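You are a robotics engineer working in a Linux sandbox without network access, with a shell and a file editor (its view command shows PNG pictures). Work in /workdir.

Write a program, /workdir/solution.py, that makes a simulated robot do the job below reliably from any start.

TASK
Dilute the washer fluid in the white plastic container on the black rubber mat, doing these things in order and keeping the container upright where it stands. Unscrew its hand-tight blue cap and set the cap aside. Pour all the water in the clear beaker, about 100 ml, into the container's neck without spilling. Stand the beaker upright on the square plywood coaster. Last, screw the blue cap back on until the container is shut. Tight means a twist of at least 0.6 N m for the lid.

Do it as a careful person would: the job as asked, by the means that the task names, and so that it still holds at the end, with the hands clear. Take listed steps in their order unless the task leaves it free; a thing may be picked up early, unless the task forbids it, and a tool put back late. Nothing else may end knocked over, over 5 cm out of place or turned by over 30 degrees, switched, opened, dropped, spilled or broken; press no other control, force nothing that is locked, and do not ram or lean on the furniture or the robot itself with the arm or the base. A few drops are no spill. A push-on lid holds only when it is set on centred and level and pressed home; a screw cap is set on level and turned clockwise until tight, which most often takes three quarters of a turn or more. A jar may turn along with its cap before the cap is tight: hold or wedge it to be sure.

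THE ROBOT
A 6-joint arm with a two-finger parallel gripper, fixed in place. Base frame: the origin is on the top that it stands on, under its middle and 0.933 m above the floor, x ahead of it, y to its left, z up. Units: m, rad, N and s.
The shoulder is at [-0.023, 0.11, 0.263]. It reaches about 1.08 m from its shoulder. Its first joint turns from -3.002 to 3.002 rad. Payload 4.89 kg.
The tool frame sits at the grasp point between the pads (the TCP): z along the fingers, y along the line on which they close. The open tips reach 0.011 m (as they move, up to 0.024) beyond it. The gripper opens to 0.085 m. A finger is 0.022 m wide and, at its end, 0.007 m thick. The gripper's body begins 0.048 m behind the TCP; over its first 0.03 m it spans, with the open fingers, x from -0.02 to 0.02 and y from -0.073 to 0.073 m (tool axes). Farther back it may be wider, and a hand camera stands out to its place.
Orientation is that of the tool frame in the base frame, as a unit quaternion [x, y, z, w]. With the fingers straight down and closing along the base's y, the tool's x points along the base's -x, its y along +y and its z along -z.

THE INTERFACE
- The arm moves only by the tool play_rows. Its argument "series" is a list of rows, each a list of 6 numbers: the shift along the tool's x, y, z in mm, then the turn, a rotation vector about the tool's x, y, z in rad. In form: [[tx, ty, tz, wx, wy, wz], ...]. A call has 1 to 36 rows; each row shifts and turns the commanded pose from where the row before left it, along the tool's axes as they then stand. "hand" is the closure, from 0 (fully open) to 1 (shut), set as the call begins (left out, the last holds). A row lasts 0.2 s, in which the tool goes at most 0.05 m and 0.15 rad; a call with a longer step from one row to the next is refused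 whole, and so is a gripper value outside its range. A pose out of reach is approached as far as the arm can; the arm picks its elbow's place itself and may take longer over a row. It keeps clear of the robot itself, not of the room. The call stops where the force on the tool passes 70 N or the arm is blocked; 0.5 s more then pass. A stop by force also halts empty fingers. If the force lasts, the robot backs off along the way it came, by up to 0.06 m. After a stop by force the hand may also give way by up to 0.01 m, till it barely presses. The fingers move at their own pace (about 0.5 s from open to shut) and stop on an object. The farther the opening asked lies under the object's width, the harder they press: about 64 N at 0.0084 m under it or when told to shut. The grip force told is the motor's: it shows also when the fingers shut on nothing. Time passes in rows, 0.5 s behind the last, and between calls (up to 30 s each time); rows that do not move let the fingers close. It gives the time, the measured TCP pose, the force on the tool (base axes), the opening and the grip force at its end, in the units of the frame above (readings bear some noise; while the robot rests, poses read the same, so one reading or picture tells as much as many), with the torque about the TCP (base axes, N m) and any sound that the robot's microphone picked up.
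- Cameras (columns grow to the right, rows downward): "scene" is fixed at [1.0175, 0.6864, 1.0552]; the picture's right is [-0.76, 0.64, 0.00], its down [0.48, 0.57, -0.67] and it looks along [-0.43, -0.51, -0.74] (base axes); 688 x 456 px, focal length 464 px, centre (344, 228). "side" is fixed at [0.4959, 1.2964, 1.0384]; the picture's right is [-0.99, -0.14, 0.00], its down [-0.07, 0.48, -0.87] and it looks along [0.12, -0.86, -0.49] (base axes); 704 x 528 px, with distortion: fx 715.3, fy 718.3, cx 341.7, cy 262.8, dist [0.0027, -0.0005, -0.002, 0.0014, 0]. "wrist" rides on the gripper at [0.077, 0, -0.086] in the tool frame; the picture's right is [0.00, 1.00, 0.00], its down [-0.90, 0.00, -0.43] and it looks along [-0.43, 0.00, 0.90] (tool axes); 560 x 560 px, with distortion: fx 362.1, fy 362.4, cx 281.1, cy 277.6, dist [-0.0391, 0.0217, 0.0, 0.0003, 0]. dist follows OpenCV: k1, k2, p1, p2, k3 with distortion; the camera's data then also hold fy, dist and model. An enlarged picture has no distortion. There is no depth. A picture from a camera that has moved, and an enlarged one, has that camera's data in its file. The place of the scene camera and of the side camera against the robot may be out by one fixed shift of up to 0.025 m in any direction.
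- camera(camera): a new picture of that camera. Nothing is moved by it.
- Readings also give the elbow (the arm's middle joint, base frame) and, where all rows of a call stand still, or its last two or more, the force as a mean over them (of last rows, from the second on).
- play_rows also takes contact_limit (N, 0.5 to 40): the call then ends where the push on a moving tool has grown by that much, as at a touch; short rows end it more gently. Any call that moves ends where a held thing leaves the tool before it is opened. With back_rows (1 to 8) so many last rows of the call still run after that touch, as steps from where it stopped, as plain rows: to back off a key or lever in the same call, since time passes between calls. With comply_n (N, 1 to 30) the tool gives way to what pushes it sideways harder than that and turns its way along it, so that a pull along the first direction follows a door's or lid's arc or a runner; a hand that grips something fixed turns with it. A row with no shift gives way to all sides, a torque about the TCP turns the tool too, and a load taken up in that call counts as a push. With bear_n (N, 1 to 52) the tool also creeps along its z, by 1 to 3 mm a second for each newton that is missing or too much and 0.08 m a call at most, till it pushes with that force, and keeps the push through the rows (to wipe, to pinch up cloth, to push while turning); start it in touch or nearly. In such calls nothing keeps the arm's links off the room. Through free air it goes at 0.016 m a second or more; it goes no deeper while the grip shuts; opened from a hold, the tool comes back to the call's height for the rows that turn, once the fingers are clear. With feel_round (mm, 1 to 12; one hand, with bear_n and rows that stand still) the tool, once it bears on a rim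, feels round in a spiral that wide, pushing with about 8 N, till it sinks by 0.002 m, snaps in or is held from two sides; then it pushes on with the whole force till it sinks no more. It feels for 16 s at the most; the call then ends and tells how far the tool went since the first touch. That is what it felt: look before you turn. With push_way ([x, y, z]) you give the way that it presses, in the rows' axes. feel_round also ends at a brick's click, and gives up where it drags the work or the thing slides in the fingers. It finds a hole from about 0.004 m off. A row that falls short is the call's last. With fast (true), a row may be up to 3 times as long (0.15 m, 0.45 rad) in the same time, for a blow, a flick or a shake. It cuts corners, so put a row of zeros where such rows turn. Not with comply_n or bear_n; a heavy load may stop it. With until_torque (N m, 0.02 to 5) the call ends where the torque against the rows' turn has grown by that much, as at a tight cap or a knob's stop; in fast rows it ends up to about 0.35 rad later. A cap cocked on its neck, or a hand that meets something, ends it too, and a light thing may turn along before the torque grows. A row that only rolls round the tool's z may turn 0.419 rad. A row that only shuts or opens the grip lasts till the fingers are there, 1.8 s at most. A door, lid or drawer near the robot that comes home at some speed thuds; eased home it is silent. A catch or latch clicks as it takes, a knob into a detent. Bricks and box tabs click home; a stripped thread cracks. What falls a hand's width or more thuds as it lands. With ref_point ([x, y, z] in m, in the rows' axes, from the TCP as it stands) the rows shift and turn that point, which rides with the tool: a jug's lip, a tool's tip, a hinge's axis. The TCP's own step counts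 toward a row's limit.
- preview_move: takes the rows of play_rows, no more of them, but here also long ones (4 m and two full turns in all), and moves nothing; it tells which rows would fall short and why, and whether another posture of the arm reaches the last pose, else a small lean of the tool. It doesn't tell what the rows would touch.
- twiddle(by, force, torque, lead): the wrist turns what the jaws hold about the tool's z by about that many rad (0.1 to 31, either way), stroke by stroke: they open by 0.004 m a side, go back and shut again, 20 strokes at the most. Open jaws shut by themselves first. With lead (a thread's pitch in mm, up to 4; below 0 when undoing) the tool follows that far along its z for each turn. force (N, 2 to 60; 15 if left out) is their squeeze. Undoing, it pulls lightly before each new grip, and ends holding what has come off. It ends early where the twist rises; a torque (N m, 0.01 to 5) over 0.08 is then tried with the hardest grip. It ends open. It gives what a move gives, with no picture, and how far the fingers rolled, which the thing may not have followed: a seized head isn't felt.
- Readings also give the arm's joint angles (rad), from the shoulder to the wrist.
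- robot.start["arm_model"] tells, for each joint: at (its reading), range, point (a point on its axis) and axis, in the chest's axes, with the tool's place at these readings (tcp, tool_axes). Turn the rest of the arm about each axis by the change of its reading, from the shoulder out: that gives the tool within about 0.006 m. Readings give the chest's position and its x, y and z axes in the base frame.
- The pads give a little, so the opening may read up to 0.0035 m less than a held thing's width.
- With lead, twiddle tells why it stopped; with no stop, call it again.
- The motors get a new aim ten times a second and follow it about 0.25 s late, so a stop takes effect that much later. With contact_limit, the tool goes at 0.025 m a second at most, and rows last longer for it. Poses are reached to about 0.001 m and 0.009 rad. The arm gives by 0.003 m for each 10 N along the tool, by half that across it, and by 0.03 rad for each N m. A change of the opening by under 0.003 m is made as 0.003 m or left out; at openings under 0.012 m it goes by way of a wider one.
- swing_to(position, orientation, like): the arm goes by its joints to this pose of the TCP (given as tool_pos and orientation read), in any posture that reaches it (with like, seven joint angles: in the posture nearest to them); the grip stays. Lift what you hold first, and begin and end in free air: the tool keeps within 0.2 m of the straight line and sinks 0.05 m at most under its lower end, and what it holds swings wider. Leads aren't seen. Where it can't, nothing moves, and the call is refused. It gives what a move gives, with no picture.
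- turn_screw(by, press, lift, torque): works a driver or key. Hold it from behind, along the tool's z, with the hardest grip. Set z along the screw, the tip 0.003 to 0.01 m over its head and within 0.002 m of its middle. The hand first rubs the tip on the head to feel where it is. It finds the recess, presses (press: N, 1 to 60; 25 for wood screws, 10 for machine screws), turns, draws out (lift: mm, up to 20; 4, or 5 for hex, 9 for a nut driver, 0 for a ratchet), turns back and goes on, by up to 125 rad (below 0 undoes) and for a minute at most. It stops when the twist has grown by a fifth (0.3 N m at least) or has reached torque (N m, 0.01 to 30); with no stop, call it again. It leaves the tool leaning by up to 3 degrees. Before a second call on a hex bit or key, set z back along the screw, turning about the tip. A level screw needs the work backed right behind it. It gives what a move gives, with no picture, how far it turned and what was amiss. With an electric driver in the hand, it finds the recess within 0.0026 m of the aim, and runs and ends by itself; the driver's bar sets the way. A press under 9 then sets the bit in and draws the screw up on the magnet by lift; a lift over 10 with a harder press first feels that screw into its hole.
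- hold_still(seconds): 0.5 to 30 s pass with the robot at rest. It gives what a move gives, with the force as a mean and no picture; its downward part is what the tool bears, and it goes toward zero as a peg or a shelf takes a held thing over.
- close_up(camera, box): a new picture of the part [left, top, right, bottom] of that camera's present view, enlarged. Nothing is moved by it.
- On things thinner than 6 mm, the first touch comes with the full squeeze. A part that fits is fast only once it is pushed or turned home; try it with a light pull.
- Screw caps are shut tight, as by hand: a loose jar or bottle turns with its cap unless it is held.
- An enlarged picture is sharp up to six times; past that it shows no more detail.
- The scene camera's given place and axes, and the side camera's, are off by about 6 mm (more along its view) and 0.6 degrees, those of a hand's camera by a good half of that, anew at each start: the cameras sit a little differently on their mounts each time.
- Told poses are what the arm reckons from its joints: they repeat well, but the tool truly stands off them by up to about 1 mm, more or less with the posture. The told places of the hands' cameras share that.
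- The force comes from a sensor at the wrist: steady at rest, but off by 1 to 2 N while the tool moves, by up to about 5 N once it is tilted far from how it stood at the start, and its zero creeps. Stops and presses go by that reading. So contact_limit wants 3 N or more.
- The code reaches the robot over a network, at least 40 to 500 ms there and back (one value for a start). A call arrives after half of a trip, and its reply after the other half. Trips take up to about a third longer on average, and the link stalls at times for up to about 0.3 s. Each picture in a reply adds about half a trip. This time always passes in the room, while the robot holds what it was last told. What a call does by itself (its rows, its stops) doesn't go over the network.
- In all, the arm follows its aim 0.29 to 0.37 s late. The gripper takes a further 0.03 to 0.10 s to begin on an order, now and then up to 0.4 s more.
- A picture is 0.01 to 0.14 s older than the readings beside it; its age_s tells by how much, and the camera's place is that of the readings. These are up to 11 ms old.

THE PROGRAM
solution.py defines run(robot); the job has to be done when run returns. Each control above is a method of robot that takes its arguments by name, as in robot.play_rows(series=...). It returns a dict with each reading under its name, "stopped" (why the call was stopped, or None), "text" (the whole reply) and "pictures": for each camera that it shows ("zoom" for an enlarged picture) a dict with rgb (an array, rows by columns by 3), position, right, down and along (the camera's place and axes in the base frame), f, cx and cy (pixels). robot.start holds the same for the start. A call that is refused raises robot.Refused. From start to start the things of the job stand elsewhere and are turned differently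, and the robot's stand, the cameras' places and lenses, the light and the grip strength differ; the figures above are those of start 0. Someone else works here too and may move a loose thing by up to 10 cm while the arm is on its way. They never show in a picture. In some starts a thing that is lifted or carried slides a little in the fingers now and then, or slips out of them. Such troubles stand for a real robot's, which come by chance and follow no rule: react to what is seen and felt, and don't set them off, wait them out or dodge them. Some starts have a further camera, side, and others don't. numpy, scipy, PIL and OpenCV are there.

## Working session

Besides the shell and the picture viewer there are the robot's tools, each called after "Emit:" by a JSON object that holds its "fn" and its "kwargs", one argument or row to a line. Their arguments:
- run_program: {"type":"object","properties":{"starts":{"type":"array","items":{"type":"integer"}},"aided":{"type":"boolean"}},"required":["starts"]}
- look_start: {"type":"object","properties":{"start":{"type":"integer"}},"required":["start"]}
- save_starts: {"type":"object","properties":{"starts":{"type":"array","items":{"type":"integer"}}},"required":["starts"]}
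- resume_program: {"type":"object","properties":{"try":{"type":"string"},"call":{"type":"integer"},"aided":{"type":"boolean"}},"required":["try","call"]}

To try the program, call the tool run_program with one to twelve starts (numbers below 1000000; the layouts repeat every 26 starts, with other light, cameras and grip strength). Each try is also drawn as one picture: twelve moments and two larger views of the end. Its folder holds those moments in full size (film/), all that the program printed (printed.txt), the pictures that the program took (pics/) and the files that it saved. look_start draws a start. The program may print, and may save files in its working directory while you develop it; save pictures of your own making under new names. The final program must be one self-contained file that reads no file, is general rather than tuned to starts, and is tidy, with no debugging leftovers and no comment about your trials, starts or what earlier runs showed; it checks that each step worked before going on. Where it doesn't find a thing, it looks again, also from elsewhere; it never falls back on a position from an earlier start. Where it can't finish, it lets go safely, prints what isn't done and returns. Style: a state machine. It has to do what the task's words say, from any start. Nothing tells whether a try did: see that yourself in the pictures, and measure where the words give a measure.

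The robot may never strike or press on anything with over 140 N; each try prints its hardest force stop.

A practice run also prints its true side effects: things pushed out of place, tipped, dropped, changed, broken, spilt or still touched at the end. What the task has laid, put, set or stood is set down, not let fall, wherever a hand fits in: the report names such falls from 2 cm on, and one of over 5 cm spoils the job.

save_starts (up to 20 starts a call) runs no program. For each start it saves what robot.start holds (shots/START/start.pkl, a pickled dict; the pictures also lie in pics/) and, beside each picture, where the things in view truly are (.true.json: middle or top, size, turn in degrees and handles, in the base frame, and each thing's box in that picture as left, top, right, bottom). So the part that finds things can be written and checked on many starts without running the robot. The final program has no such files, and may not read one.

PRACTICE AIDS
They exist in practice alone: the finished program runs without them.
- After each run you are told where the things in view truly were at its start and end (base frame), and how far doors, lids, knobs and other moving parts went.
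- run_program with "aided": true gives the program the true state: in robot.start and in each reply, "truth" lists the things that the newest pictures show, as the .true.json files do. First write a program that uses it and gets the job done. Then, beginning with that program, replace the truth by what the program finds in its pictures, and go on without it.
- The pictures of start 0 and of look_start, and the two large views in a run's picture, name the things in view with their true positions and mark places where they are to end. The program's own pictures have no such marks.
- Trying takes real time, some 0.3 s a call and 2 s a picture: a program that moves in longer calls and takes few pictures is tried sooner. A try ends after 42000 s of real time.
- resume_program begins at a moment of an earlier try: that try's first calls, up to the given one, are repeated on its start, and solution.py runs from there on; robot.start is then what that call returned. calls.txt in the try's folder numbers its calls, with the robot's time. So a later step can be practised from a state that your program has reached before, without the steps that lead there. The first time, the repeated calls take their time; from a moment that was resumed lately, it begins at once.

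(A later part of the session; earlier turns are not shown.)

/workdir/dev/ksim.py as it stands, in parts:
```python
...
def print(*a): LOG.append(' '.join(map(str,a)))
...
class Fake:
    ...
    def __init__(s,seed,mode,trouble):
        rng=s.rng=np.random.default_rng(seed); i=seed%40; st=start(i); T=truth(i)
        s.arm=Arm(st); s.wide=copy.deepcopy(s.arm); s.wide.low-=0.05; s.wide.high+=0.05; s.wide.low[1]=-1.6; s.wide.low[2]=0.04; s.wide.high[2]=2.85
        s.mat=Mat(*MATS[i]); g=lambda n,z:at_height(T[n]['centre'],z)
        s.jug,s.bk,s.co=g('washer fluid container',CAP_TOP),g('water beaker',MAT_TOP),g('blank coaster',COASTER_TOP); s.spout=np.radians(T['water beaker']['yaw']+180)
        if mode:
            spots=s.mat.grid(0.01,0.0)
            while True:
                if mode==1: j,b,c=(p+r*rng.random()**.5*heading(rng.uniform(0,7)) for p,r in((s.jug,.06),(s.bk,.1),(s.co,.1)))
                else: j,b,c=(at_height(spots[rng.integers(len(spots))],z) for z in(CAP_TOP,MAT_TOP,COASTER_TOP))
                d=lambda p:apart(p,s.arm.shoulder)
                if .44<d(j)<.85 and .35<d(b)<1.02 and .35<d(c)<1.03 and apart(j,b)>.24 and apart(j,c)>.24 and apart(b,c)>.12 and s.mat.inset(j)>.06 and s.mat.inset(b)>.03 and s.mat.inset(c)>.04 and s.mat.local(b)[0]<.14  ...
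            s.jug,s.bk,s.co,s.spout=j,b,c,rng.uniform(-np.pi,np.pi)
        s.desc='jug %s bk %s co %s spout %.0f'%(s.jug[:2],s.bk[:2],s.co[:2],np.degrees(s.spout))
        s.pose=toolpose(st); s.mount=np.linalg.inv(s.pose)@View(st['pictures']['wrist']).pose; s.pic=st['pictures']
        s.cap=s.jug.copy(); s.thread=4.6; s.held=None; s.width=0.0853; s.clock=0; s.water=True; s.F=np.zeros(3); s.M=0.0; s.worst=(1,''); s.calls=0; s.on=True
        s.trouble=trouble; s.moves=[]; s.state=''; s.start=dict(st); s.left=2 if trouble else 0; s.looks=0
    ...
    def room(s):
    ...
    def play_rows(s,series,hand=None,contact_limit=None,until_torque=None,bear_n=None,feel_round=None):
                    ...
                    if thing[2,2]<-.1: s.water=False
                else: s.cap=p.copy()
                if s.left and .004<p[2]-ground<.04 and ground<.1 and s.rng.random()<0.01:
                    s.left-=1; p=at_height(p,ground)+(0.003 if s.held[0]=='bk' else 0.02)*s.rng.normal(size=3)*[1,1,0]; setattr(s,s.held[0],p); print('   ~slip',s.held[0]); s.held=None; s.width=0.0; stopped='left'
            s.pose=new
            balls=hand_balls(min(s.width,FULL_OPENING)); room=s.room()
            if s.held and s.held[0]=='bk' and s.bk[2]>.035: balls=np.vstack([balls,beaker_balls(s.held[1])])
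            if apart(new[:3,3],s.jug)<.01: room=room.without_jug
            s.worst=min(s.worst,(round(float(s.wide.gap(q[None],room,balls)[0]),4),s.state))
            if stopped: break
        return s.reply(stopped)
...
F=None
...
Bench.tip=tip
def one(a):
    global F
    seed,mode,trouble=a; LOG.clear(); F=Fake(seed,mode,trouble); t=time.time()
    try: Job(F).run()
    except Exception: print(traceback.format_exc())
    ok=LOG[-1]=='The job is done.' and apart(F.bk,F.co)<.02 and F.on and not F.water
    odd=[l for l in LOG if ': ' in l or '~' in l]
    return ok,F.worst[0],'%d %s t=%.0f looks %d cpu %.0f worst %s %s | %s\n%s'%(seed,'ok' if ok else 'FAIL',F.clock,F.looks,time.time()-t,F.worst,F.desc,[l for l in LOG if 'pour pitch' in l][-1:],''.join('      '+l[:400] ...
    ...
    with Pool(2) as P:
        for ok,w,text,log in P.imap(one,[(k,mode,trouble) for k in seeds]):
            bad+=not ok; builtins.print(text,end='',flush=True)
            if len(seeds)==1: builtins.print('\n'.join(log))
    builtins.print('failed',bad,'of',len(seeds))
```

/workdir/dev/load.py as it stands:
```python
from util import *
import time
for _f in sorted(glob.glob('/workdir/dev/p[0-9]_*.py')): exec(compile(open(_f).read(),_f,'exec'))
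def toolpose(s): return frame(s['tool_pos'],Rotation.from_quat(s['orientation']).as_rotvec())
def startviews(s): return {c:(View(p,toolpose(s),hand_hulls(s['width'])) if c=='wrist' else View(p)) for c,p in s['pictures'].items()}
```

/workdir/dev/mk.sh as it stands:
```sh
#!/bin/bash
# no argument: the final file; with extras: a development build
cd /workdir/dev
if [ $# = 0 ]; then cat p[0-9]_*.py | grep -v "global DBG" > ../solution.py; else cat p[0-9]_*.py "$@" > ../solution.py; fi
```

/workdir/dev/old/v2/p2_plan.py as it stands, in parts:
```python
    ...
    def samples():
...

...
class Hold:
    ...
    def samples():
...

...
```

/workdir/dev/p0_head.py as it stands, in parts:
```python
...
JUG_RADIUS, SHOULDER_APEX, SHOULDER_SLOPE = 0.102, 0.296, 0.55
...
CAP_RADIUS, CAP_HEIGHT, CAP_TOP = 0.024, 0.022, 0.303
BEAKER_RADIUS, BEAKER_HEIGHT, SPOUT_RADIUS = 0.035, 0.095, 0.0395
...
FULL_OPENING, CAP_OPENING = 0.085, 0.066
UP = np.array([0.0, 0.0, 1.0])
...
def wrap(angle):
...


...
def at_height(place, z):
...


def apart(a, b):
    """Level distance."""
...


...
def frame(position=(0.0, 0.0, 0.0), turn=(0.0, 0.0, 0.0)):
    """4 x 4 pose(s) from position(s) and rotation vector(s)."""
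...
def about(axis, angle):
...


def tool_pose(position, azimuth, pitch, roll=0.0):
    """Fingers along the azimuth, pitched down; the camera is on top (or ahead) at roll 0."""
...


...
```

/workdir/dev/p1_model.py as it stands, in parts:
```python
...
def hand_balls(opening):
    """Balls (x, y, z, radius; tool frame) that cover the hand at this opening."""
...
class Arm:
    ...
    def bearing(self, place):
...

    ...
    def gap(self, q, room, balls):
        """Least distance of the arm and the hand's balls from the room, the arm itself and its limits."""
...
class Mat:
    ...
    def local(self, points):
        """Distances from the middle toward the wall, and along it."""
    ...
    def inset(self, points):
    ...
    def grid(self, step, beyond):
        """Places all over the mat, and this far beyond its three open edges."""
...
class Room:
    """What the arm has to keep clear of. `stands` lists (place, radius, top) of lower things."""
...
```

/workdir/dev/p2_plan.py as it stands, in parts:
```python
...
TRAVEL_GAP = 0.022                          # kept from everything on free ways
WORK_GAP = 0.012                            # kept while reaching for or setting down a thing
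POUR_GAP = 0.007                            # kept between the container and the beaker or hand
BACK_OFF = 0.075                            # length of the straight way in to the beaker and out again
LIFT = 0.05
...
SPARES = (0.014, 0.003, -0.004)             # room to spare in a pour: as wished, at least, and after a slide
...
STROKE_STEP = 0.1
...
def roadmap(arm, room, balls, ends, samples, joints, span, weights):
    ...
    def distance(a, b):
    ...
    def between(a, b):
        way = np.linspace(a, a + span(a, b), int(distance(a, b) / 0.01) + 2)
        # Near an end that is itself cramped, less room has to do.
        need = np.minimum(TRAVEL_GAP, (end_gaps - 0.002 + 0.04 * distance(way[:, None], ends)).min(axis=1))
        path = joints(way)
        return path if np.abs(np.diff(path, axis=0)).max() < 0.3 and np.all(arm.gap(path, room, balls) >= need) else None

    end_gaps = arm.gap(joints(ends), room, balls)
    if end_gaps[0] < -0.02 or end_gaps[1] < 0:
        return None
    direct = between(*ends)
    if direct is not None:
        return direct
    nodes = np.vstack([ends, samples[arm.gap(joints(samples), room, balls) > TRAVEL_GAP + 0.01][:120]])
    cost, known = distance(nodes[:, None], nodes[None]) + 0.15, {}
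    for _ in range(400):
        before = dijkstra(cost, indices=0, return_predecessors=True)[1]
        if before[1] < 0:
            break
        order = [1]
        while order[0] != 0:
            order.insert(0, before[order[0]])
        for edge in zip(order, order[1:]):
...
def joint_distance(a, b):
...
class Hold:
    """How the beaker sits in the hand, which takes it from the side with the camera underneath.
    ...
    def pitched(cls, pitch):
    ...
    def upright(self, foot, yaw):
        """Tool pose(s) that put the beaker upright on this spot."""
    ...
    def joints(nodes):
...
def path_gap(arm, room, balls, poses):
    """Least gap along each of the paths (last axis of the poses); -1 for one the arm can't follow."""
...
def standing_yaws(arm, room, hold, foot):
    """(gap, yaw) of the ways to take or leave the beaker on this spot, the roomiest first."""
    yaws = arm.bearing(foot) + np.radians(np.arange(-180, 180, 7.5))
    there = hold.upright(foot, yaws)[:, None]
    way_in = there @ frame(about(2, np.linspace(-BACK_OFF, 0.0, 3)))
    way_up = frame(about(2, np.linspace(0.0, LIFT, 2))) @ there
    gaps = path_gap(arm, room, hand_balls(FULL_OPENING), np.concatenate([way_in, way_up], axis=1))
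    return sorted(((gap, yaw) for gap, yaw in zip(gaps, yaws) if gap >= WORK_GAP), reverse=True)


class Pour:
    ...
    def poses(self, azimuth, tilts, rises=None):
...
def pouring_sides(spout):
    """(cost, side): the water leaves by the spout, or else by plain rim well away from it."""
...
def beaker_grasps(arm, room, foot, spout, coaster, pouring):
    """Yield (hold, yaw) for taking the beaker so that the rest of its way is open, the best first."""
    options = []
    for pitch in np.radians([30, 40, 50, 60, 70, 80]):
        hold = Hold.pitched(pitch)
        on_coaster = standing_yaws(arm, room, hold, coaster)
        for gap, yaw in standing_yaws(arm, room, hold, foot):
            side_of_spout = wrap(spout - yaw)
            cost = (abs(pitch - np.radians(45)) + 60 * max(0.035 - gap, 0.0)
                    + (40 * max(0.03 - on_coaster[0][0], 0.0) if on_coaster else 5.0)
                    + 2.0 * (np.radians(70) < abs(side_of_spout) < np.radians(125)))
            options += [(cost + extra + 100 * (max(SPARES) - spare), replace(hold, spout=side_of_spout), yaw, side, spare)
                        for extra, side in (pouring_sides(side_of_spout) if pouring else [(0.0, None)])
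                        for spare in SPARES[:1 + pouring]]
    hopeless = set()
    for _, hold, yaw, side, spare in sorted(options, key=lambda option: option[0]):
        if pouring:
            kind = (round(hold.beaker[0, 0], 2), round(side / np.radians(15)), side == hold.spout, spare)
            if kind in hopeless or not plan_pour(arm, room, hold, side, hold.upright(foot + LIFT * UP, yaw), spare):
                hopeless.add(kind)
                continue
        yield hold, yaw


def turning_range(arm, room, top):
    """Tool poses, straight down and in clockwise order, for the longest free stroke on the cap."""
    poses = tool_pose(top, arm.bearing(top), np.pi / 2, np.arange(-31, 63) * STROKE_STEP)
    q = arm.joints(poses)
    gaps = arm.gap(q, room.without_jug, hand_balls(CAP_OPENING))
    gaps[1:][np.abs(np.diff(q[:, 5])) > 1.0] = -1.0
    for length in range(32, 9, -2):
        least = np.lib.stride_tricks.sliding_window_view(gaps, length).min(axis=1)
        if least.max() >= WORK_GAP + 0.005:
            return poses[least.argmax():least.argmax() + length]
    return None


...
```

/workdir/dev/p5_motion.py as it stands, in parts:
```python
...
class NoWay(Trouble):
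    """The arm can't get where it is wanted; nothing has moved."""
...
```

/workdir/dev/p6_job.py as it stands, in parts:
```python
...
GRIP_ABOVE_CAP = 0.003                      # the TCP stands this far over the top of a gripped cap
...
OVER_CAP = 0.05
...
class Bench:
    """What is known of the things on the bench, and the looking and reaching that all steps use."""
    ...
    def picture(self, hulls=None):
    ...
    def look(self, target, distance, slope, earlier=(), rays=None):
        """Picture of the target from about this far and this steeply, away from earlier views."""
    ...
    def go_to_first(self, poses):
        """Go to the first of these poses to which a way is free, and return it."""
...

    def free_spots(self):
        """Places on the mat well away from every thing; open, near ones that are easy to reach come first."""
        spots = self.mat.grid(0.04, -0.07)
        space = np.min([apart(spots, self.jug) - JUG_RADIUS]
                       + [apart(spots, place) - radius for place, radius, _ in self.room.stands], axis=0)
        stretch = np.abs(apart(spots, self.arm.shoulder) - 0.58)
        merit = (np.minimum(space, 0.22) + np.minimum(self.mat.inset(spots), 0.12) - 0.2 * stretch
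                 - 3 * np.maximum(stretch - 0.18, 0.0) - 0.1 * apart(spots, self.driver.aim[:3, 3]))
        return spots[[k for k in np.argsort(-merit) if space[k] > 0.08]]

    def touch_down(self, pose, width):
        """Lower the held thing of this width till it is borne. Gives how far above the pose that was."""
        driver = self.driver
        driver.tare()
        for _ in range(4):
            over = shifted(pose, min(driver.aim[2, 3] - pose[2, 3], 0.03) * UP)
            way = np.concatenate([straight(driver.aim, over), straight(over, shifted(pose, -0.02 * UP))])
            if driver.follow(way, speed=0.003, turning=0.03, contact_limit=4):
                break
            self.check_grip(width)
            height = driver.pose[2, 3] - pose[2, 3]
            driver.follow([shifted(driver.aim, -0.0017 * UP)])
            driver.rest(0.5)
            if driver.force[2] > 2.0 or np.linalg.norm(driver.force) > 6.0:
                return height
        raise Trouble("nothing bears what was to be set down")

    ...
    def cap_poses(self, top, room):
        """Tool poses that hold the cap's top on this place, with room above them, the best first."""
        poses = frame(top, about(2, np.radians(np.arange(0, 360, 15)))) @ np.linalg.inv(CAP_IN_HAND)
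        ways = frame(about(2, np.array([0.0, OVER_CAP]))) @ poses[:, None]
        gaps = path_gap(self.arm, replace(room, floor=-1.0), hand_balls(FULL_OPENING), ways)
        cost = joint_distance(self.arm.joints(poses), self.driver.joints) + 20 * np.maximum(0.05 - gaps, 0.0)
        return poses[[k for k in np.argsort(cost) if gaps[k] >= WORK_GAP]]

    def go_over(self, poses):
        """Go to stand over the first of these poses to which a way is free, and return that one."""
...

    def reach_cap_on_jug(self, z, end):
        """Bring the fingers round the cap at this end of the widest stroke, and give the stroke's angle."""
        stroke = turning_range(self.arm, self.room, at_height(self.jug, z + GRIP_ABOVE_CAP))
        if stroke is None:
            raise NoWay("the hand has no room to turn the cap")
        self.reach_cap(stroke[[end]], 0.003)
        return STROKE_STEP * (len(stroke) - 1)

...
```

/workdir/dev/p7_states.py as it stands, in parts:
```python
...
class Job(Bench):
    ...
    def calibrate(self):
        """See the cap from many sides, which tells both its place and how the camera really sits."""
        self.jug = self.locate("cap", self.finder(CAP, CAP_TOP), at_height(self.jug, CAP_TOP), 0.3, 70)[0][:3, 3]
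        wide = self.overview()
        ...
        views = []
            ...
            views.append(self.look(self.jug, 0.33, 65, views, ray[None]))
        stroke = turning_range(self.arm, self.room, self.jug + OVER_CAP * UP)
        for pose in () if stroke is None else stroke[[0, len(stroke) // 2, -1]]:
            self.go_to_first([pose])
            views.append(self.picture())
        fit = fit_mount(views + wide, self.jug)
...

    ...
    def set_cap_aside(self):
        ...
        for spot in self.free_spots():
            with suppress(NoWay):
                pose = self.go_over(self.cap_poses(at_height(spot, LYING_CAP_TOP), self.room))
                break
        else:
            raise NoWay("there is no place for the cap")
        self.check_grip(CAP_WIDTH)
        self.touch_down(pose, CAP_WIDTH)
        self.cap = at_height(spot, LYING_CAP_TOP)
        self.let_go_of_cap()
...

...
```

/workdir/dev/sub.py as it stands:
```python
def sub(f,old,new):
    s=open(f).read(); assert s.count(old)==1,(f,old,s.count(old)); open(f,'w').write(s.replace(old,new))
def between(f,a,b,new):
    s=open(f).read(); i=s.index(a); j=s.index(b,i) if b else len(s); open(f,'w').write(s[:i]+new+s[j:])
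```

```bash
cd /workdir/dev; python - <<'E'
from sub import *
sub('ksim.py',"def one(a):","""_gtf=Bench.go_to_first
def gtf(s,poses):
    try: return _gtf(s,poses)
    except NoWay:
        import inspect
        print('   noway',inspect.stack()[1].function,len(poses),'start gap',s.arm.gap(s.arm.joints(s.driver.aim[None]),s.room,s.balls),'goal',s.arm.gap(s.arm.joints(np.array(poses[:4])),s.room,s.balls) if len(poses) else '', 'd: bk %.2f co %.2f cap %.2f'%tuple(apart(p,s.arm.shoulder) for p in(F.bk,F.co,F.cap)),'cap',F.cap[:2],'to jug %.2f bk %.2f'%(apart(F.cap,F.jug),apart(F.cap,F.bk)),'across bk %.2f co %.2f cap %.2f'%tuple(F.mat.local(p)[0] for p in(F.bk,F.co,F.cap)), s.hold and np.degrees(np.arcsin(-s.hold.beaker[2,2])).round()); raise
Bench.go_to_first=gtf
def one(a):""")
sub('ksim.py',"if ': ' in l or '~' in l]","if (': ' in l and 'do not hold' not in l and '(left)' not in l) or '~' in l]")
E
timeout 560 python ksim.py 1 1 "[106,120,178,186,107,121,158,181,190,114,179]" | cut -c1-220
```

```text
106 FAIL t=845 looks 86 cpu 31 worst (0.0033, 'SET_CAP_ASIDE') jug [0.6471 0.0716] bk [0.8482 0.2212] co [1.0434 0.2341] spout -63 | ['   pour pitch 59 spout 20 side 20 fall 0.011']
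         noway carry_over 0 start gap [0.0648] goal  d: bk 0.87 co 1.01 cap 0.57 cap [ 0.5656 -0.2706] to jug 0.35 bk 0.55 across bk -0.02 co 0.00 cap 0.02 60.0
      STAND_BEAKER: there is no free way for the arm
         noway carry_over 0 start gap [0.056] goal  d: bk 0.83 co 1.01 cap 0.57 cap [ 0.5656 -0.2706] to jug 0.35 bk 0.52 across bk -0.05 co 0.00 cap 0.02 41.0
      STAND_BEAKER: there is no free way for the arm
         noway carry_over 0 start gap [0.0417] goal  d: bk 0.95 co 1.01 cap 0.57 cap [ 0.5656 -0.2706] to jug 0.35 bk 0.54 across bk 0.11 co 0.00 cap 0.02 38.0
      STAND_BEAKER: there is no free way for the arm
         noway carry_over 0 start gap [0.0467] goal  d: bk 0.94 co 1.01 cap 0.57 cap [ 0.5656 -0.2706] to jug 0.35 bk 0.54 across bk 0.09 co 0.00 cap 0.02 40.0
120 FAIL t=897 looks 93 cpu 24 worst (-0.0073, 'CALIBRATE') jug [0.6285 0.0274] bk [0.8378 0.2655] co [1.0401 0.1839] spout 136 | ['   pour pitch 81 spout 21 side 21 fall 0.011']
         ~moved bk [0.8556 0.3091 0.016 ]
         ~moved bk [0.891 0.294 0.016]
         noway carry_over 0 start gap [0.059] goal  d: bk 0.88 co 1.00 cap 0.58 cap [ 0.5633 -0.2879] to jug 0.32 bk 0.62 across bk -0.10 co 0.02 cap 0.02 79.0
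      STAND_BEAKER: there is no free way for the arm
         noway carry_over 0 start gap [0.0578] goal  d: bk 0.93 co 1.00 cap 0.58 cap [ 0.5633 -0.2879] to jug 0.32 bk 0.52 across bk 0.12 co 0.02 cap 0.02 41.0
      STAND_BEAKER: there is no free way for the arm
         noway carry_over 0 start gap [0.0595] goal  d: bk 0.94 co 1.00 cap 0.58 cap [ 0.5633 -0.2879] to jug 0.32 bk 0.52 across bk 0.12 co 0.02 cap 0.02 37.0
178 FAIL t=844 looks 85 cpu 19 worst (-0.0086, 'CALIBRATE') jug [ 0.3756 -0.4853] bk [ 0.6413 -0.6877] co [ 0.7805 -0.7039] spout 109 | ['   pour pitch 59 spout -126 side 0 fall 0.013']
         noway carry_over 0 start gap [0.0634] goal  d: bk 0.86 co 1.01 cap 0.71 cap [ 0.1476 -0.6997] to jug 0.31 bk 0.54 across bk 0.03 co 0.14 cap 0.14 61.0
      STAND_BEAKER: there is no free way for the arm
         noway carry_over 0 start gap [0.0648] goal  d: bk 0.87 co 1.01 cap 0.71 cap [ 0.1476 -0.6997] to jug 0.31 bk 0.53 across bk 0.06 co 0.14 cap 0.14 48.0
      STAND_BEAKER: there is no free way for the arm
         noway carry_over 0 start gap [0.0628] goal  d: bk 0.87 co 1.01 cap 0.71 cap [ 0.1476 -0.6997] to jug 0.31 bk 0.53 across bk 0.06 co 0.14 cap 0.14 49.0
      STAND_BEAKER: there is no free way for the arm
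         noway carry_over 0 start gap [0.0633] goal  d: bk 0.87 co 1.01 cap 0.71 cap [ 0.1476 -0.6997] to jug 0.31 bk 0.53 across bk 0.06 co 0.14 cap 0.14 50.0
186 FAIL t=869 looks 88 cpu 28 worst (0.0033, 'SET_CAP_ASIDE') jug [0.5782 0.0122] bk [0.9138 0.1368] co [1.06   0.1832] spout -88 | ['   pour pitch 50 spout -15 side -15 fall 0.010']
         noway carry_over 0 start gap [0.0648] goal  d: bk 0.87 co 1.02 cap 0.61 cap [ 0.594  -0.2988] to jug 0.31 bk 0.51 across bk 0.02 co 0.05 cap 0.06 49.0
      STAND_BEAKER: there is no free way for the arm
         ~moved cap [ 0.5561 -0.3082  0.038 ]
         ~slip bk
         noway carry_over 0 start gap [0.0648] goal  d: bk 0.88 co 1.02 cap 0.58 cap [ 0.5561 -0.3082] to jug 0.32 bk 0.56 across bk 0.01 co 0.05 cap 0.04 40.0
      STAND_BEAKER: there is no free way for the arm
         noway carry_over 0 start gap [0.0648] goal  d: bk 0.84 co 1.02 cap 0.58 cap [ 0.5561 -0.3082] to jug 0.32 bk 0.54 across bk -0.01 co 0.05 cap 0.04 39.0
107 FAIL t=511 looks 56 cpu 26 worst (0.0033, 'SET_CAP_ASIDE') jug [ 0.1747 -0.4327] bk [ 0.8796 -0.5084] co [ 0.7283 -0.7332] spout -30 | ['   pour pitch 43 spout -0 side -0 fall 0.011']
         ~slip cap
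         noway go_over 0 start gap [0.0651] goal  d: bk 0.99 co 0.99 cap 0.62 cap [ 0.4755 -0.466 ] to jug 0.30 bk 0.37 across bk 0.16 co 0.16 cap -0.10 None
      FETCH_CAP: there is no free way for the arm
         noway go_over 0 start gap [0.0651] goal  d: bk 0.99 co 0.99 cap 0.62 cap [ 0.4755 -0.466 ] to jug 0.30 bk 0.37 across bk 0.16 co 0.16 cap -0.10 None
      FETCH_CAP: there is no free way for the arm
         noway go_over 0 start gap [0.0651] goal  d: bk 0.99 co 0.99 cap 0.62 cap [ 0.4755 -0.466 ] to jug 0.30 bk 0.37 across bk 0.16 co 0.16 cap -0.10 None
      FETCH_CAP: there is no free way for the arm
121 FAIL t=497 looks 55 cpu 8 worst (-0.0053, 'CALIBRATE') jug [ 0.2162 -0.4651] bk [ 0.8323 -0.5227] co [ 0.6556 -0.7448] spout 47 | ['   pour pitch 38 spout 6 side 6 fall 0.011']
         ~slip cap
         noway go_over 0 start gap [0.0652] goal  d: bk 0.96 co 0.95 cap 0.69 cap [ 0.5256 -0.5144] to jug 0.31 bk 0.27 across bk 0.17 co 0.16 cap -0.07 None
      FETCH_CAP: there is no free way for the arm
         noway go_over 0 start gap [0.0575] goal  d: bk 0.96 co 0.95 cap 0.69 cap [ 0.5256 -0.5144] to jug 0.31 bk 0.27 across bk 0.17 co 0.16 cap -0.07 None
      FETCH_CAP: there is no free way for the arm
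         noway go_over 0 start gap [0.0635] goal  d: bk 0.96 co 0.95 cap 0.69 cap [ 0.5256 -0.5144] to jug 0.31 bk 0.27 across bk 0.17 co 0.16 cap -0.07 None
      FETCH_CAP: there is no free way for the arm
158 FAIL t=518 looks 56 cpu 10 worst (0.0033, 'SET_CAP_ASIDE') jug [ 0.3623 -0.5708] bk [ 0.7126 -0.5361] co [ 0.9139 -0.5757] spout 3 | ['   pour pitch 53 spout 126 side 0 fall 0.013']
         ~moved cap [ 0.2173 -0.7851  0.038 ]
         noway go_over 0 start gap [0.0449] goal  d: bk 1.03 co 1.03 cap 0.80 cap [ 0.2173 -0.7851] to jug 0.26 bk 0.73 across bk -0.01 co -0.02 cap 0.19 None
      FETCH_CAP: there is no free way for the arm
         noway go_over 0 start gap [0.0446] goal  d: bk 1.03 co 1.03 cap 0.80 cap [ 0.2173 -0.7851] to jug 0.26 bk 0.73 across bk -0.01 co -0.02 cap 0.19 None
      FETCH_CAP: there is no free way for the arm
         noway go_over 0 start gap [0.0445] goal  d: bk 1.03 co 1.03 cap 0.80 cap [ 0.2173 -0.7851] to jug 0.26 bk 0.73 across bk -0.01 co -0.02 cap 0.19 None
      FETCH_CAP: there is no free way for the arm
181 FAIL t=509 looks 56 cpu 10 worst (0.0033, 'SET_CAP_ASIDE') jug [ 0.5005 -0.0262] bk [0.779  0.2991] co [0.9319 0.051 ] spout 96 | ['   pour pitch 49 spout -1 side -1 fall 0.011']
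         ~moved cap [ 0.6382 -0.3856  0.038 ]
         noway go_over 0 start gap [0.0519] goal  d: bk 0.87 co 0.87 cap 0.69 cap [ 0.6382 -0.3856] to jug 0.38 bk 0.52 across bk 0.10 co 0.10 cap 0.20 None
      FETCH_CAP: there is no free way for the arm
         noway go_over 0 start gap [0.0532] goal  d: bk 0.87 co 0.87 cap 0.69 cap [ 0.6382 -0.3856] to jug 0.38 bk 0.52 across bk 0.10 co 0.10 cap 0.20 None
      FETCH_CAP: there is no free way for the arm
         noway go_over 0 start gap [0.054] goal  d: bk 0.87 co 0.87 cap 0.69 cap [ 0.6382 -0.3856] to jug 0.38 bk 0.52 across bk 0.10 co 0.10 cap 0.20 None
      FETCH_CAP: there is no free way for the arm
190 FAIL t=488 looks 56 cpu 10 worst (0.0033, 'SET_CAP_ASIDE') jug [ 0.6145 -0.211 ] bk [0.7965 0.1584] co [0.9916 0.0186] spout 41 | ['   pour pitch 50 spout 32 side 32 fall 0.010']
         ~moved cap [0.6866 0.0005 0.038 ]
         noway go_over 0 start gap [0.065] goal  d: bk 0.93 co 0.93 cap 0.63 cap [0.6866 0.0005] to jug 0.22 bk 0.30 across bk 0.12 co 0.12 cap -0.08 None
      FETCH_CAP: there is no free way for the arm
         noway go_over 0 start gap [0.065] goal  d: bk 0.93 co 0.93 cap 0.63 cap [0.6866 0.0005] to jug 0.22 bk 0.30 across bk 0.12 co 0.12 cap -0.08 None
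      FETCH_CAP: there is no free way for the arm
         noway go_over 0 start gap [0.065] goal  d: bk 0.93 co 0.93 cap 0.63 cap [0.6866 0.0005] to jug 0.22 bk 0.30 across bk 0.12 co 0.12 cap -0.08 None
      FETCH_CAP: there is no free way for the arm
114 FAIL t=455 looks 52 cpu 10 worst (0.0172, 'SET_CAP_ASIDE') jug [0.5629 0.0159] bk [1.0281 0.2247] co [ 0.8749 -0.0645] spout -23 | []
         ~moved co [ 0.8497 -0.0313  0.024 ]
         ~slip cap
      TAKE_BEAKER: the beaker is out of reach
      TAKE_BEAKER: the beaker is out of reach
      TAKE_BEAKER: the beaker is out of reach
      TAKE_BEAKER: the beaker is out of reach
      TAKE_BEAKER: the beaker is out of reach
179 FAIL t=715 looks 62 cpu 83 worst (0.0057, 'SET_CAP_ASIDE') jug [ 0.9092 -0.0116] bk [0.6704 0.1115] co [ 0.5154 -0.0565] spout 10 | ['   pour pitch 42 spout -10 side -10 fall 0.010']
         ~slip cap
         noway look 124 start gap [0.024] goal [0.0458 0.0481 0.0388 0.0338] d: bk 0.85 co 0.46 cap 0.44 cap [0.4298 0.2352] to jug 0.54 bk 0.52 across bk -0.08 co -0.18 cap 0.11 41.0
      STAND_BEAKER: there is no free way for the arm
         noway go_over 0 start gap [0.0949] goal  d: bk 0.46 co 0.46 cap 0.84 cap [ 0.8973 -0.0103] to jug 0.01 bk 0.38 across bk -0.18 co -0.18 cap -0.13 None
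      SET_CAP_ON: there is no free way for the arm
         noway go_over 0 start gap [0.0801] goal  d: bk 0.46 co 0.46 cap 0.85 cap [ 0.9064 -0.0221] to jug 0.01 bk 0.39 across bk -0.18 co -0.18 cap -0.14 None
      SET_CAP_ON: there is no free way for the arm
failed 11 of 11
```

```bash
cd /workdir/dev; cat > x6.py <<'E'
from ksim import *
import builtins
for seed,which in ((106,'co'),(120,'co'),(178,'co'),(186,'co'),(114,'bk')):
    F=Fake(seed,1,0); arm=F.arm; foot=getattr(F,which); room=Room(F.mat,F.jug,(),-0.005)
    builtins.print(seed,apart(foot,arm.shoulder).round(3))
    for roll in (np.pi,0):
      for pitch in (10,20,25,30,35,40,50,60,70,80):
        p=np.radians(pitch); depth=min(0.045, (0.045 - BEAKER_RADIUS * np.cos(p)) / np.sin(p))
        hold=Hold(np.linalg.inv(tool_pose((BEAKER_HEIGHT - depth) * UP, 0.0, p, roll) @ frame([0, 0, -0.003])))
        yaws = arm.bearing(foot) + np.radians(np.arange(-180, 180, 3))
        there = hold.upright(foot, yaws)[:, None]
        way=np.concatenate([there @ frame(about(2, np.linspace(-BACK_OFF, 0.0, 3))),frame(about(2, np.linspace(0.0, LIFT, 2))) @ there],axis=1)
        g=[path_gap(arm,r,hand_balls(FULL_OPENING),way) for r in (room,room.without_jug)]
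        if g[1].max()>-0.02: builtins.print('  roll %.0f pitch'%roll,pitch,'best %.3f at %d; no jug %.3f at %d'%(g[0].max(),g[0].argmax()*3-180,g[1].max(),g[1].argmax()*3-180))
E
python x6.py
```

```text
106 1.011
  roll 3 pitch 20 best -0.015 at 48; no jug 0.002 at 39
  roll 3 pitch 25 best -0.015 at 54; no jug 0.017 at -30
  roll 3 pitch 30 best -0.018 at 57; no jug 0.030 at 3
  roll 3 pitch 35 best -0.025 at 57; no jug 0.043 at 27
  roll 3 pitch 40 best -0.025 at 48; no jug 0.054 at -27
  roll 3 pitch 50 best -0.015 at 42; no jug 0.061 at 6
  roll 3 pitch 60 best -0.016 at 27; no jug 0.050 at 3
  roll 0 pitch 20 best -0.015 at 48; no jug 0.012 at 45
  roll 0 pitch 25 best -0.015 at 54; no jug 0.041 at 42
  roll 0 pitch 30 best -0.018 at 57; no jug 0.061 at 39
  roll 0 pitch 35 best -0.025 at 57; no jug 0.062 at 36
  roll 0 pitch 40 best -0.025 at 48; no jug 0.062 at 39
  roll 0 pitch 50 best -0.015 at 42; no jug 0.061 at 30
  roll 0 pitch 60 best -0.016 at 27; no jug 0.043 at 15
120 0.997
  roll 3 pitch 20 best -0.031 at 48; no jug 0.002 at 60
  roll 3 pitch 25 best -0.028 at 60; no jug 0.017 at -39
  roll 3 pitch 30 best -0.031 at 57; no jug 0.030 at -21
  roll 3 pitch 35 best -0.024 at 54; no jug 0.043 at -21
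  roll 3 pitch 40 best -0.017 at 54; no jug 0.054 at -30
  roll 3 pitch 50 best -0.006 at 48; no jug 0.061 at -21
  roll 3 pitch 60 best -0.011 at 42; no jug 0.059 at -15
  roll 3 pitch 70 best -0.038 at 3; no jug 0.010 at 0
  roll 0 pitch 20 best -0.031 at 48; no jug 0.026 at 51
  roll 0 pitch 25 best -0.028 at 60; no jug 0.047 at 45
  roll 0 pitch 30 best -0.031 at 57; no jug 0.061 at 39
  roll 0 pitch 35 best -0.024 at 54; no jug 0.062 at 33
  roll 0 pitch 40 best -0.017 at 54; no jug 0.062 at 27
  roll 0 pitch 50 best -0.006 at 48; no jug 0.061 at 42
  roll 0 pitch 60 best -0.011 at 42; no jug 0.059 at 21
  roll 0 pitch 70 best -0.038 at 3; no jug 0.009 at 3
178 1.007
  roll 3 pitch 20 best -0.006 at -39; no jug 0.002 at 45
  roll 3 pitch 25 best 0.001 at -45; no jug 0.017 at 30
  roll 3 pitch 30 best 0.001 at -48; no jug 0.030 at -6
  roll 3 pitch 35 best -0.000 at -51; no jug 0.043 at -9
  roll 3 pitch 40 best -0.007 at -51; no jug 0.054 at -30
  roll 3 pitch 50 best -0.009 at -39; no jug 0.061 at -6
  roll 3 pitch 60 best -0.002 at -27; no jug 0.058 at 3
  roll 0 pitch 20 best -0.006 at -39; no jug 0.018 at 48
  roll 0 pitch 25 best 0.001 at -45; no jug 0.038 at 42
  roll 0 pitch 30 best 0.001 at -48; no jug 0.048 at 27
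  roll 0 pitch 35 best -0.000 at -51; no jug 0.049 at 24
  roll 0 pitch 40 best -0.007 at -51; no jug 0.053 at -39
  roll 0 pitch 50 best -0.009 at -39; no jug 0.050 at 21
  roll 0 pitch 60 best -0.002 at -27; no jug 0.048 at 18
186 1.017
  roll 3 pitch 20 best -0.058 at -36; no jug 0.002 at 42
  roll 3 pitch 25 best -0.051 at -42; no jug 0.017 at -30
  roll 3 pitch 30 best -0.048 at 42; no jug 0.030 at 45
  roll 3 pitch 35 best -0.036 at 42; no jug 0.043 at 33
  roll 3 pitch 40 best -0.025 at 39; no jug 0.054 at 30
  roll 3 pitch 50 best -0.015 at -24; no jug 0.061 at 15
  roll 3 pitch 60 best -0.026 at -24; no jug 0.038 at 3
  roll 0 pitch 20 best -0.058 at -36; no jug 0.009 at 45
  roll 0 pitch 25 best -0.051 at -42; no jug 0.038 at 42
  roll 0 pitch 30 best -0.048 at 42; no jug 0.061 at 36
  roll 0 pitch 35 best -0.036 at 42; no jug 0.062 at 33
  roll 0 pitch 40 best -0.025 at 39; no jug 0.062 at 30
  roll 0 pitch 50 best -0.015 at -24; no jug 0.061 at 24
  roll 0 pitch 60 best -0.026 at -24; no jug 0.034 at 12
114 0.994
  roll 3 pitch 20 best -0.032 at -45; no jug -0.006 at 36
  roll 3 pitch 25 best -0.029 at -51; no jug 0.009 at -6
  roll 3 pitch 30 best -0.028 at -42; no jug 0.022 at 33
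  roll 3 pitch 35 best -0.019 at -39; no jug 0.035 at -3
  roll 3 pitch 40 best -0.011 at -45; no jug 0.046 at 6
  roll 3 pitch 50 best 0.005 at -36; no jug 0.053 at 24
  roll 3 pitch 60 best 0.008 at -33; no jug 0.051 at -6
  roll 3 pitch 70 best -0.018 at -21; no jug 0.018 at 0
  roll 0 pitch 20 best -0.032 at -45; no jug 0.027 at 54
  roll 0 pitch 25 best -0.029 at -51; no jug 0.041 at 48
  roll 0 pitch 30 best -0.028 at -42; no jug 0.053 at 36
  roll 0 pitch 35 best -0.019 at -39; no jug 0.054 at 42
  roll 0 pitch 40 best -0.011 at -45; no jug 0.054 at 42
  roll 0 pitch 50 best 0.005 at -36; no jug 0.053 at 24
  roll 0 pitch 60 best 0.008 at -33; no jug 0.051 at 18
  roll 0 pitch 70 best -0.018 at -21; no jug 0.017 at 6
```

```bash
cd /workdir/dev; python - <<'E'
from sub import *
sub('p2_plan.py','''POUR_GAP = 0.007 ''','''LEAST_GAP = 0.003                           # has to do there if nothing else can be had
POUR_GAP = 0.007 ''')
sub('p2_plan.py','0.04 * distance(way[:, None], ends)','0.08 * distance(way[:, None], ends)')
sub('p2_plan.py','''    if end_gaps[0] < -0.02 or end_gaps[1] < 0:''','''    if end_gaps[0] < -0.05 or end_gaps[1] < 0:''')
sub('p2_plan.py','''    nodes = np.vstack([ends, samples[arm.gap(joints(samples), room, balls) > TRAVEL_GAP + 0.01][:120]])
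''','''    around = np.random.default_rng(0).normal(0.0, 0.08, (2, 300, len(weights))) / weights + ends[:, None]
    nodes = np.vstack([ends] + [some[arm.gap(joints(some), room, balls) > TRAVEL_GAP + 0.01][:count]
                                for some, count in zip([samples, *around], (100, 15, 15))])
''')
sub('p2_plan.py','in zip(gaps, yaws) if gap >= WORK_GAP)','in zip(gaps, yaws) if gap >= LEAST_GAP)')
sub('p2_plan.py','''    options = []
    for pitch in np.radians([30, 40, 50, 60, 70, 80]):
        hold = Hold.pitched(pitch)
        on_coaster = standing_yaws(arm, room, hold, coaster)
        for gap, yaw in standing_yaws(arm, room, hold, foot):
            side_of_spout = wrap(spout - yaw)
            cost = (abs(pitch - np.radians(45)) + 60 * max(0.035 - gap, 0.0)
                    + (40 * max(0.03 - on_coaster[0][0], 0.0) if on_coaster else 5.0)
                    + 2.0 * (np.radians(70) < abs(side_of_spout) < np.radians(125)))
            options += [(cost + extra + 100 * (max(SPARES) - spare), replace(hold, spout=side_of_spout), yaw, side, spare)
                        for extra, side in (pouring_sides(side_of_spout) if pouring else [(0.0, None)])
                        for spare in SPARES[:1 + pouring]]
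''','''    def cramped(gap):
        return 50 * max(0.035 - gap, 0.0) + 5 * (gap < WORK_GAP)

    options = []
    for pitch in np.radians([30, 40, 50, 60, 70, 80]):
        hold = Hold.pitched(pitch)
        coaster_gap = max([gap for gap, _ in standing_yaws(arm, room, hold, coaster)], default=-0.05)
        for gap, yaw in standing_yaws(arm, room, hold, foot):
            taken = replace(hold, spout=wrap(spout - yaw))
            by_finger = np.radians(70) < abs(taken.spout) < np.radians(125)
            cost = abs(pitch - np.radians(45)) + cramped(gap) + cramped(coaster_gap) + 2 * by_finger
            if pouring:
                options += [(cost + extra - 100 * spare, taken, yaw, side, spare)
                            for extra, side in pouring_sides(taken.spout) for spare in SPARES[:2]]
            else:
                options.append((cost, taken, yaw, None, None))
''')
sub('p2_plan.py','''    for length in range(32, 9, -2):
        least = np.lib.stride_tricks.sliding_window_view(gaps, length).min(axis=1)
        if least.max() >= WORK_GAP + 0.005:
''','''    for need, length in itertools.product((WORK_GAP + 0.005, LEAST_GAP), range(32, 9, -2)):
        least = np.lib.stride_tricks.sliding_window_view(gaps, length).min(axis=1)
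        if least.max() >= need:
''')
between('p6_job.py','    def free_spots(self):','    def touch_down(','''    def free_spots(self):
        """Places on the mat well away from every thing, first those round which the hand can come down anywhere."""
        spots, room = self.mat.grid(0.035, 0.0), self.room
        poses = tool_pose(spots[:, None] + 2 * CAP_HEIGHT * UP, np.radians(np.arange(0, 360, 45)), np.pi / 2)
        gaps = self.arm.gap(self.arm.joints(poses), room, hand_balls(FULL_OPENING)).max(axis=1)
        nearness = np.maximum(0.14 - apart(spots[:, None], spots), 0.0)
        easy = nearness @ np.clip(gaps / 0.025, 0.0, 1.0) / nearness.sum(axis=1).max()
        space = np.min([apart(spots, self.jug) - JUG_RADIUS]
                       + [apart(spots, place) - radius for place, radius, _ in room.stands], axis=0)
        merit = easy + 2 * np.minimum(space, 0.2) - 0.1 * apart(spots, self.driver.aim[:3, 3])
        return spots[[k for k in np.argsort(-merit) if space[k] > 0.08 and self.mat.inset(spots[k]) > 0.05]]

''')
sub('p6_job.py','''        cost = joint_distance(self.arm.joints(poses), self.driver.joints) + 20 * np.maximum(0.05 - gaps, 0.0)
        return poses[[k for k in np.argsort(cost) if gaps[k] >= WORK_GAP]]''','''        cost = joint_distance(self.arm.joints(poses), self.driver.joints) + 30 * np.maximum(0.05 - gaps, 0.0)
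        return poses[[k for k in np.argsort(cost) if gaps[k] >= LEAST_GAP]]''')
sub('p6_job.py','''    def reach_cap_on_jug(self, z, end):
        """Bring the fingers round the cap at this end of the widest stroke, and give the stroke's angle."""
        stroke = turning_range(self.arm, self.room, at_height(self.jug, z + GRIP_ABOVE_CAP))
        if stroke is None:
            raise NoWay("the hand has no room to turn the cap")
        self.reach_cap''','''    def stroke(self, z):
        """The widest stroke on a cap whose top is at this height on the container."""
        poses = turning_range(self.arm, self.room, at_height(self.jug, z + GRIP_ABOVE_CAP))
        if poses is None:
            raise NoWay("the hand has no room to turn the cap")
        return poses

    def reach_cap_on_jug(self, z, end):
        """Bring the fingers round the cap at this end of the widest stroke, and give the stroke's angle."""
        stroke = self.stroke(z)
        self.reach_cap''')
sub('p7_states.py','''        stroke = turning_range(self.arm, self.room, self.jug + OVER_CAP * UP)
        for pose in () if stroke is None else stroke[[0, len(stroke) // 2, -1]]:
            self.go_to_first([pose])
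''','''        stroke = self.stroke(CAP_TOP)
        for index in (0, len(stroke) // 2, -1):
            self.go_over(stroke[[index]])
''')
sub('ksim.py',"        for ok,w,text,log in P.imap(one,[(k,mode,trouble) for k in seeds]):\n            bad+=not ok; builtins.print(text,end='',flush=True)","        for ok,w,text,log in P.imap(one,[(k,mode,trouble) for k in seeds]):\n            bad+=not ok\n            if not ok or len(seeds)<=40 or w<0.0015 or any('noway' in l or 'no room' in l or 'short' in l for l in log): builtins.print(text,end='',flush=True)")
sub('ksim.py',"s.worst=min(s.worst,(round(float(s.wide.gap(q[None],room,balls)[0]),4),s.state))","if s.calls>0: s.worst=min(s.worst,(round(float(s.wide.gap(q[None],room,balls)[0]),4),s.state))")
sub('ksim.py',"s.wide.low-=0.05; s.wide.high+=0.05; s.wide.low[1]=-1.6; s.wide.low[2]=0.04; s.wide.high[2]=2.85","s.wide.low-=0.02; s.wide.high+=0.02; s.wide.low[1]=-1.6; s.wide.low[2]=0.04; s.wide.high[2]=2.85")
sub('ksim.py',".44<d(j)<.85",".44<d(j)<.848")
E
timeout 575 python ksim.py 1 1 "range(100,200)" | cut -c1-220
```

```text
106 FAIL t=938 looks 86 cpu 30 worst (0.0029, 'POUR') jug [0.6471 0.0716] bk [0.8482 0.2212] co [1.0434 0.2341] spout -63 | ['   pour pitch 59 spout 20 side 20 fall 0.011']
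         noway carry_over 0 start gap [0.0648] goal  d: bk 0.89 co 1.01 cap 0.60 cap [ 0.615  -0.2351] to jug 0.31 bk 0.52 across bk -0.03 co 0.00 cap 0.03 59.0
      STAND_BEAKER: there is no free way for the arm
         noway carry_over 0 start gap [0.0438] goal  d: bk 0.82 co 1.01 cap 0.60 cap [ 0.615  -0.2351] to jug 0.31 bk 0.45 across bk -0.05 co 0.00 cap 0.03 42.0
      STAND_BEAKER: there is no free way for the arm
         noway carry_over 0 start gap [0.0516] goal  d: bk 0.82 co 1.01 cap 0.60 cap [ 0.615  -0.2351] to jug 0.31 bk 0.45 across bk -0.05 co 0.00 cap 0.03 41.0
      STAND_BEAKER: there is no free way for the arm
         noway carry_over 0 start gap [0.0461] goal  d: bk 0.82 co 1.01 cap 0.60 cap [ 0.615  -0.2351] to jug 0.31 bk 0.45 across bk -0.04 co 0.00 cap 0.03 40.0
120 FAIL t=882 looks 93 cpu 31 worst (0.0033, 'SET_CAP_ASIDE') jug [0.6285 0.0274] bk [0.8378 0.2655] co [1.0401 0.1839] spout 136 | ['   pour pitch 81 spout 14 side 14 fall 0.010']
         ~moved bk [0.8556 0.3091 0.016 ]
         ~moved bk [0.891 0.294 0.016]
         noway carry_over 0 start gap [0.059] goal  d: bk 0.88 co 1.00 cap 0.55 cap [ 0.5385 -0.2773] to jug 0.32 bk 0.62 across bk -0.10 co 0.02 cap -0.01 79.0
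      STAND_BEAKER: there is no free way for the arm
         noway carry_over 0 start gap [0.0576] goal  d: bk 0.80 co 1.00 cap 0.55 cap [ 0.5385 -0.2773] to jug 0.32 bk 0.51 across bk -0.06 co 0.02 cap -0.01 41.0
      STAND_BEAKER: there is no free way for the arm
         noway carry_over 0 start gap [0.0595] goal  d: bk 0.94 co 1.00 cap 0.55 cap [ 0.5385 -0.2773] to jug 0.32 bk 0.54 across bk 0.12 co 0.02 cap -0.01 37.0
138 ok t=397 looks 30 cpu 8 worst (0.0001, 'POUR') jug [ 0.2721 -0.5142] bk [ 0.6551 -0.6011] co [ 0.8203 -0.684 ] spout -85 | ['   pour pitch 38 spout 3 side 3 fall 0.011']
148 ok t=385 looks 30 cpu 7 worst (0.0003, 'POUR') jug [ 0.3086 -0.5032] bk [ 0.7624 -0.5659] co [ 0.6519 -0.7411] spout 130 | ['   pour pitch 59 spout -138 side 0 fall 0.013']
159 FAIL t=387 looks 60 cpu 6 worst (0.0577, 'CALIBRATE') jug [0.786  0.3465] bk [0.4516 0.0036] co [0.4226 0.3106] spout -9 | []
         ~moved co [0.429  0.2585 0.024 ]
      CALIBRATE: the hand has no room to turn the cap
      CALIBRATE: the hand has no room to turn the cap
      CALIBRATE: the hand has no room to turn the cap
      CALIBRATE: the hand has no room to turn the cap
      CALIBRATE: the hand has no room to turn the cap
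      CALIBRATE: the hand has no room to turn the cap
165 ok t=413 looks 33 cpu 7 worst (-0.0032, 'SET_CAP_ASIDE') jug [ 0.1926 -0.576 ] bk [ 0.6985 -0.5678] co [ 0.9257 -0.4927] spout -139 | ['   pour pitch 50 spout -19 side -19 fall 0.011']
         ~moved co [ 0.8489 -0.5448  0.024 ]
         ~slip cap
166 ok t=403 looks 32 cpu 8 worst (-0.0003, 'SET_CAP_ASIDE') jug [ 0.5313 -0.7012] bk [ 0.6125 -0.3663] co [ 0.8707 -0.5348] spout -94 | ['   pour pitch 62 spout -51 side -51 fall 0.010']
         ~slip cap
         ~moved cap [ 0.351 -0.415  0.038]
173 ok t=439 looks 34 cpu 10 worst (-0.0032, 'SET_CAP_ASIDE') jug [0.7935 0.297 ] bk [ 0.4968 -0.0333] co [0.4113 0.2275] spout -99 | ['   pour pitch 49 spout 34 side 34 fall 0.010']
         ~slip cap
186 FAIL t=797 looks 88 cpu 21 worst (0.0033, 'SET_CAP_ASIDE') jug [0.5782 0.0122] bk [0.9138 0.1368] co [1.06   0.1832] spout -88 | ['   pour pitch 50 spout -15 side -15 fall 0.010']
         noway carry_over 0 start gap [0.0648] goal  d: bk 0.87 co 1.02 cap 0.57 cap [ 0.541  -0.3096] to jug 0.32 bk 0.56 across bk 0.02 co 0.05 cap 0.03 49.0
      STAND_BEAKER: there is no free way for the arm
         ~moved cap [ 0.5031 -0.319   0.038 ]
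         ~slip bk
         noway carry_over 0 start gap [0.0648] goal  d: bk 0.83 co 1.02 cap 0.55 cap [ 0.5031 -0.319 ] to jug 0.34 bk 0.57 across bk -0.02 co 0.05 cap 0.01 40.0
      STAND_BEAKER: there is no free way for the arm
         noway carry_over 0 start gap [0.0647] goal  d: bk 0.86 co 1.02 cap 0.55 cap [ 0.5031 -0.319 ] to jug 0.34 bk 0.57 across bk 0.02 co 0.05 cap 0.01 39.0
failed 4 of 100
```

```bash
cd /workdir/dev; cat > x6.py <<'E'
from ksim import *
import builtins
F=Fake(159,1,0); arm=F.arm
builtins.print(F.mat,F.mat.local(F.jug))
for d in (0.012,-0.005):
    room=Room(F.mat,F.jug,(),d); top=at_height(F.jug,.306)
    poses = tool_pose(top, arm.bearing(top), np.pi / 2, np.arange(-31, 33,2) * STROKE_STEP)
    q = arm.joints(poses); builtins.print(arm.gap(q, room.without_jug, hand_balls(CAP_OPENING)).round(3), q[0])
E
python x6.py
```

```text
Mat(middle=array([0.7756, 0.178 , 0.016 ]), back=np.float64(1.5978843233861642)) (np.float64(0.16815008178195684), np.float64(-0.01493690533168285))
[ 0.001 -0.002 -0.003 -0.002  0.002 -0.002 -0.014 -0.024 -0.031 -0.035 -0.036 -0.034 -0.028 -0.019 -0.008  0.004 -1.    -0.003 -0.003 -0.001  0.003  0.009
  0.007  0.003 -0.    -0.002 -0.002 -0.     0.003  0.008  0.008  0.003] [ 0.2781  0.7879  0.8201  1.608   1.5708 -0.1257]
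[ 0.018  0.015  0.014  0.015  0.019  0.015  0.003 -0.007 -0.014 -0.018 -0.019 -0.017 -0.011 -0.002  0.009  0.021 -1.     0.004  0.014  0.016  0.02   0.026
  0.024  0.02   0.017  0.015  0.015  0.017  0.02   0.025  0.025  0.02 ] [ 0.2781  0.7879  0.8201  1.608   1.5708 -0.1257]
```

```bash
cd /workdir/dev; python - <<'E'
from sub import *
sub('p7_states.py','''        stroke = self.stroke(CAP_TOP)
        for index in (0, len(stroke) // 2, -1):
            self.go_over(stroke[[index]])
            views.append(self.picture())
''','''        with suppress(NoWay):
            stroke = self.stroke(CAP_TOP)
            for index in (0, len(stroke) // 2, -1):
                self.go_over(stroke[[index]])
                views.append(self.picture())
        while len(views) < 5:
            views.append(self.look(self.jug, 0.2, 70, views))
''')
sub('ksim.py',"w<0.0015 or","w<-0.0035 or")
E
timeout 578 python ksim.py 2 1 "range(200,290)" | cut -c1-220 | awk '/^[0-9f]/{n=0} n++<5'
```

```text
205 FAIL t=466 looks 54 cpu 13 worst (0.0033, 'SET_CAP_ASIDE') jug [ 0.4294 -0.4341] bk [ 0.8392 -0.5247] co [ 0.1989 -0.7337] spout -111 | []
         ~moved bk [ 0.8627 -0.6163  0.016 ]
      TAKE_BEAKER: the beaker is out of reach
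      TAKE_BEAKER: the beaker is out of reach
         ~moved cap [ 0.1878 -0.4777  0.038 ]
211 FAIL t=906 looks 87 cpu 14 worst (0.0033, 'SET_CAP_ASIDE') jug [ 0.522  -0.0309] bk [0.8117 0.2194] co [ 1.072  -0.0703] spout 24 | ['   pour pitch 50 spout -69 side -69 fall 0.012']
         ~moved co [ 1.0967 -0.0323  0.024 ]
         noway carry_over 0 start gap [0.0951] goal  d: bk 0.89 co 1.04 cap 0.79 cap [0.8469 0.0094] to jug 0.33 bk 0.11 across bk -0.07 co -0.15 cap -0.11 49.0
      STAND_BEAKER: there is no free way for the arm
         noway carry_over 0 start gap [0.0678] goal  d: bk 0.86 co 1.04 cap 0.79 cap [0.8469 0.0094] to jug 0.33 bk 0.13 across bk -0.22 co -0.15 cap -0.11 40.0
234 FAIL t=820 looks 85 cpu 19 worst (0.0033, 'SET_CAP_ASIDE') jug [0.7775 0.2179] bk [ 0.6782 -0.1214] co [1.0251 0.2954] spout -102 | ['   pour pitch 48 spout -9 side -9 fall 0.010']
         noway carry_over 0 start gap [0.048] goal  d: bk 0.95 co 1.01 cap 0.44 cap [ 0.4554 -0.1954] to jug 0.52 bk 0.77 across bk -0.19 co -0.02 cap -0.07 50.0
      STAND_BEAKER: there is no free way for the arm
         noway carry_over 0 start gap [0.0469] goal  d: bk 0.92 co 1.01 cap 0.44 cap [ 0.4554 -0.1954] to jug 0.52 bk 0.61 across bk 0.08 co -0.02 cap -0.07 40.0
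      STAND_BEAKER: there is no free way for the arm
259 ok t=408 looks 31 cpu 6 worst (0.0033, 'SET_CAP_ASIDE') jug [0.4453 0.2833] bk [ 0.6641 -0.0276] co [0.9849 0.1812] spout 81 | ['   pour pitch 50 spout 26 side 26 fall 0.011']
         noway go_over 1 start gap [0.0036] goal [-0.0004] d: bk 0.60 co 0.94 cap 0.48 cap [0.4453 0.2833] to jug 0.00 bk 0.38 across bk -0.15 co 0.06 cap 0.16 None
         ~moved bk [ 0.7085 -0.0299  0.016 ]
failed 3 of 90
```

```bash
cd /workdir/dev; ./mk.sh dbg.py; python -c "import ast;ast.parse(open('/workdir/solution.py').read())"
```

```text
(no output)
```

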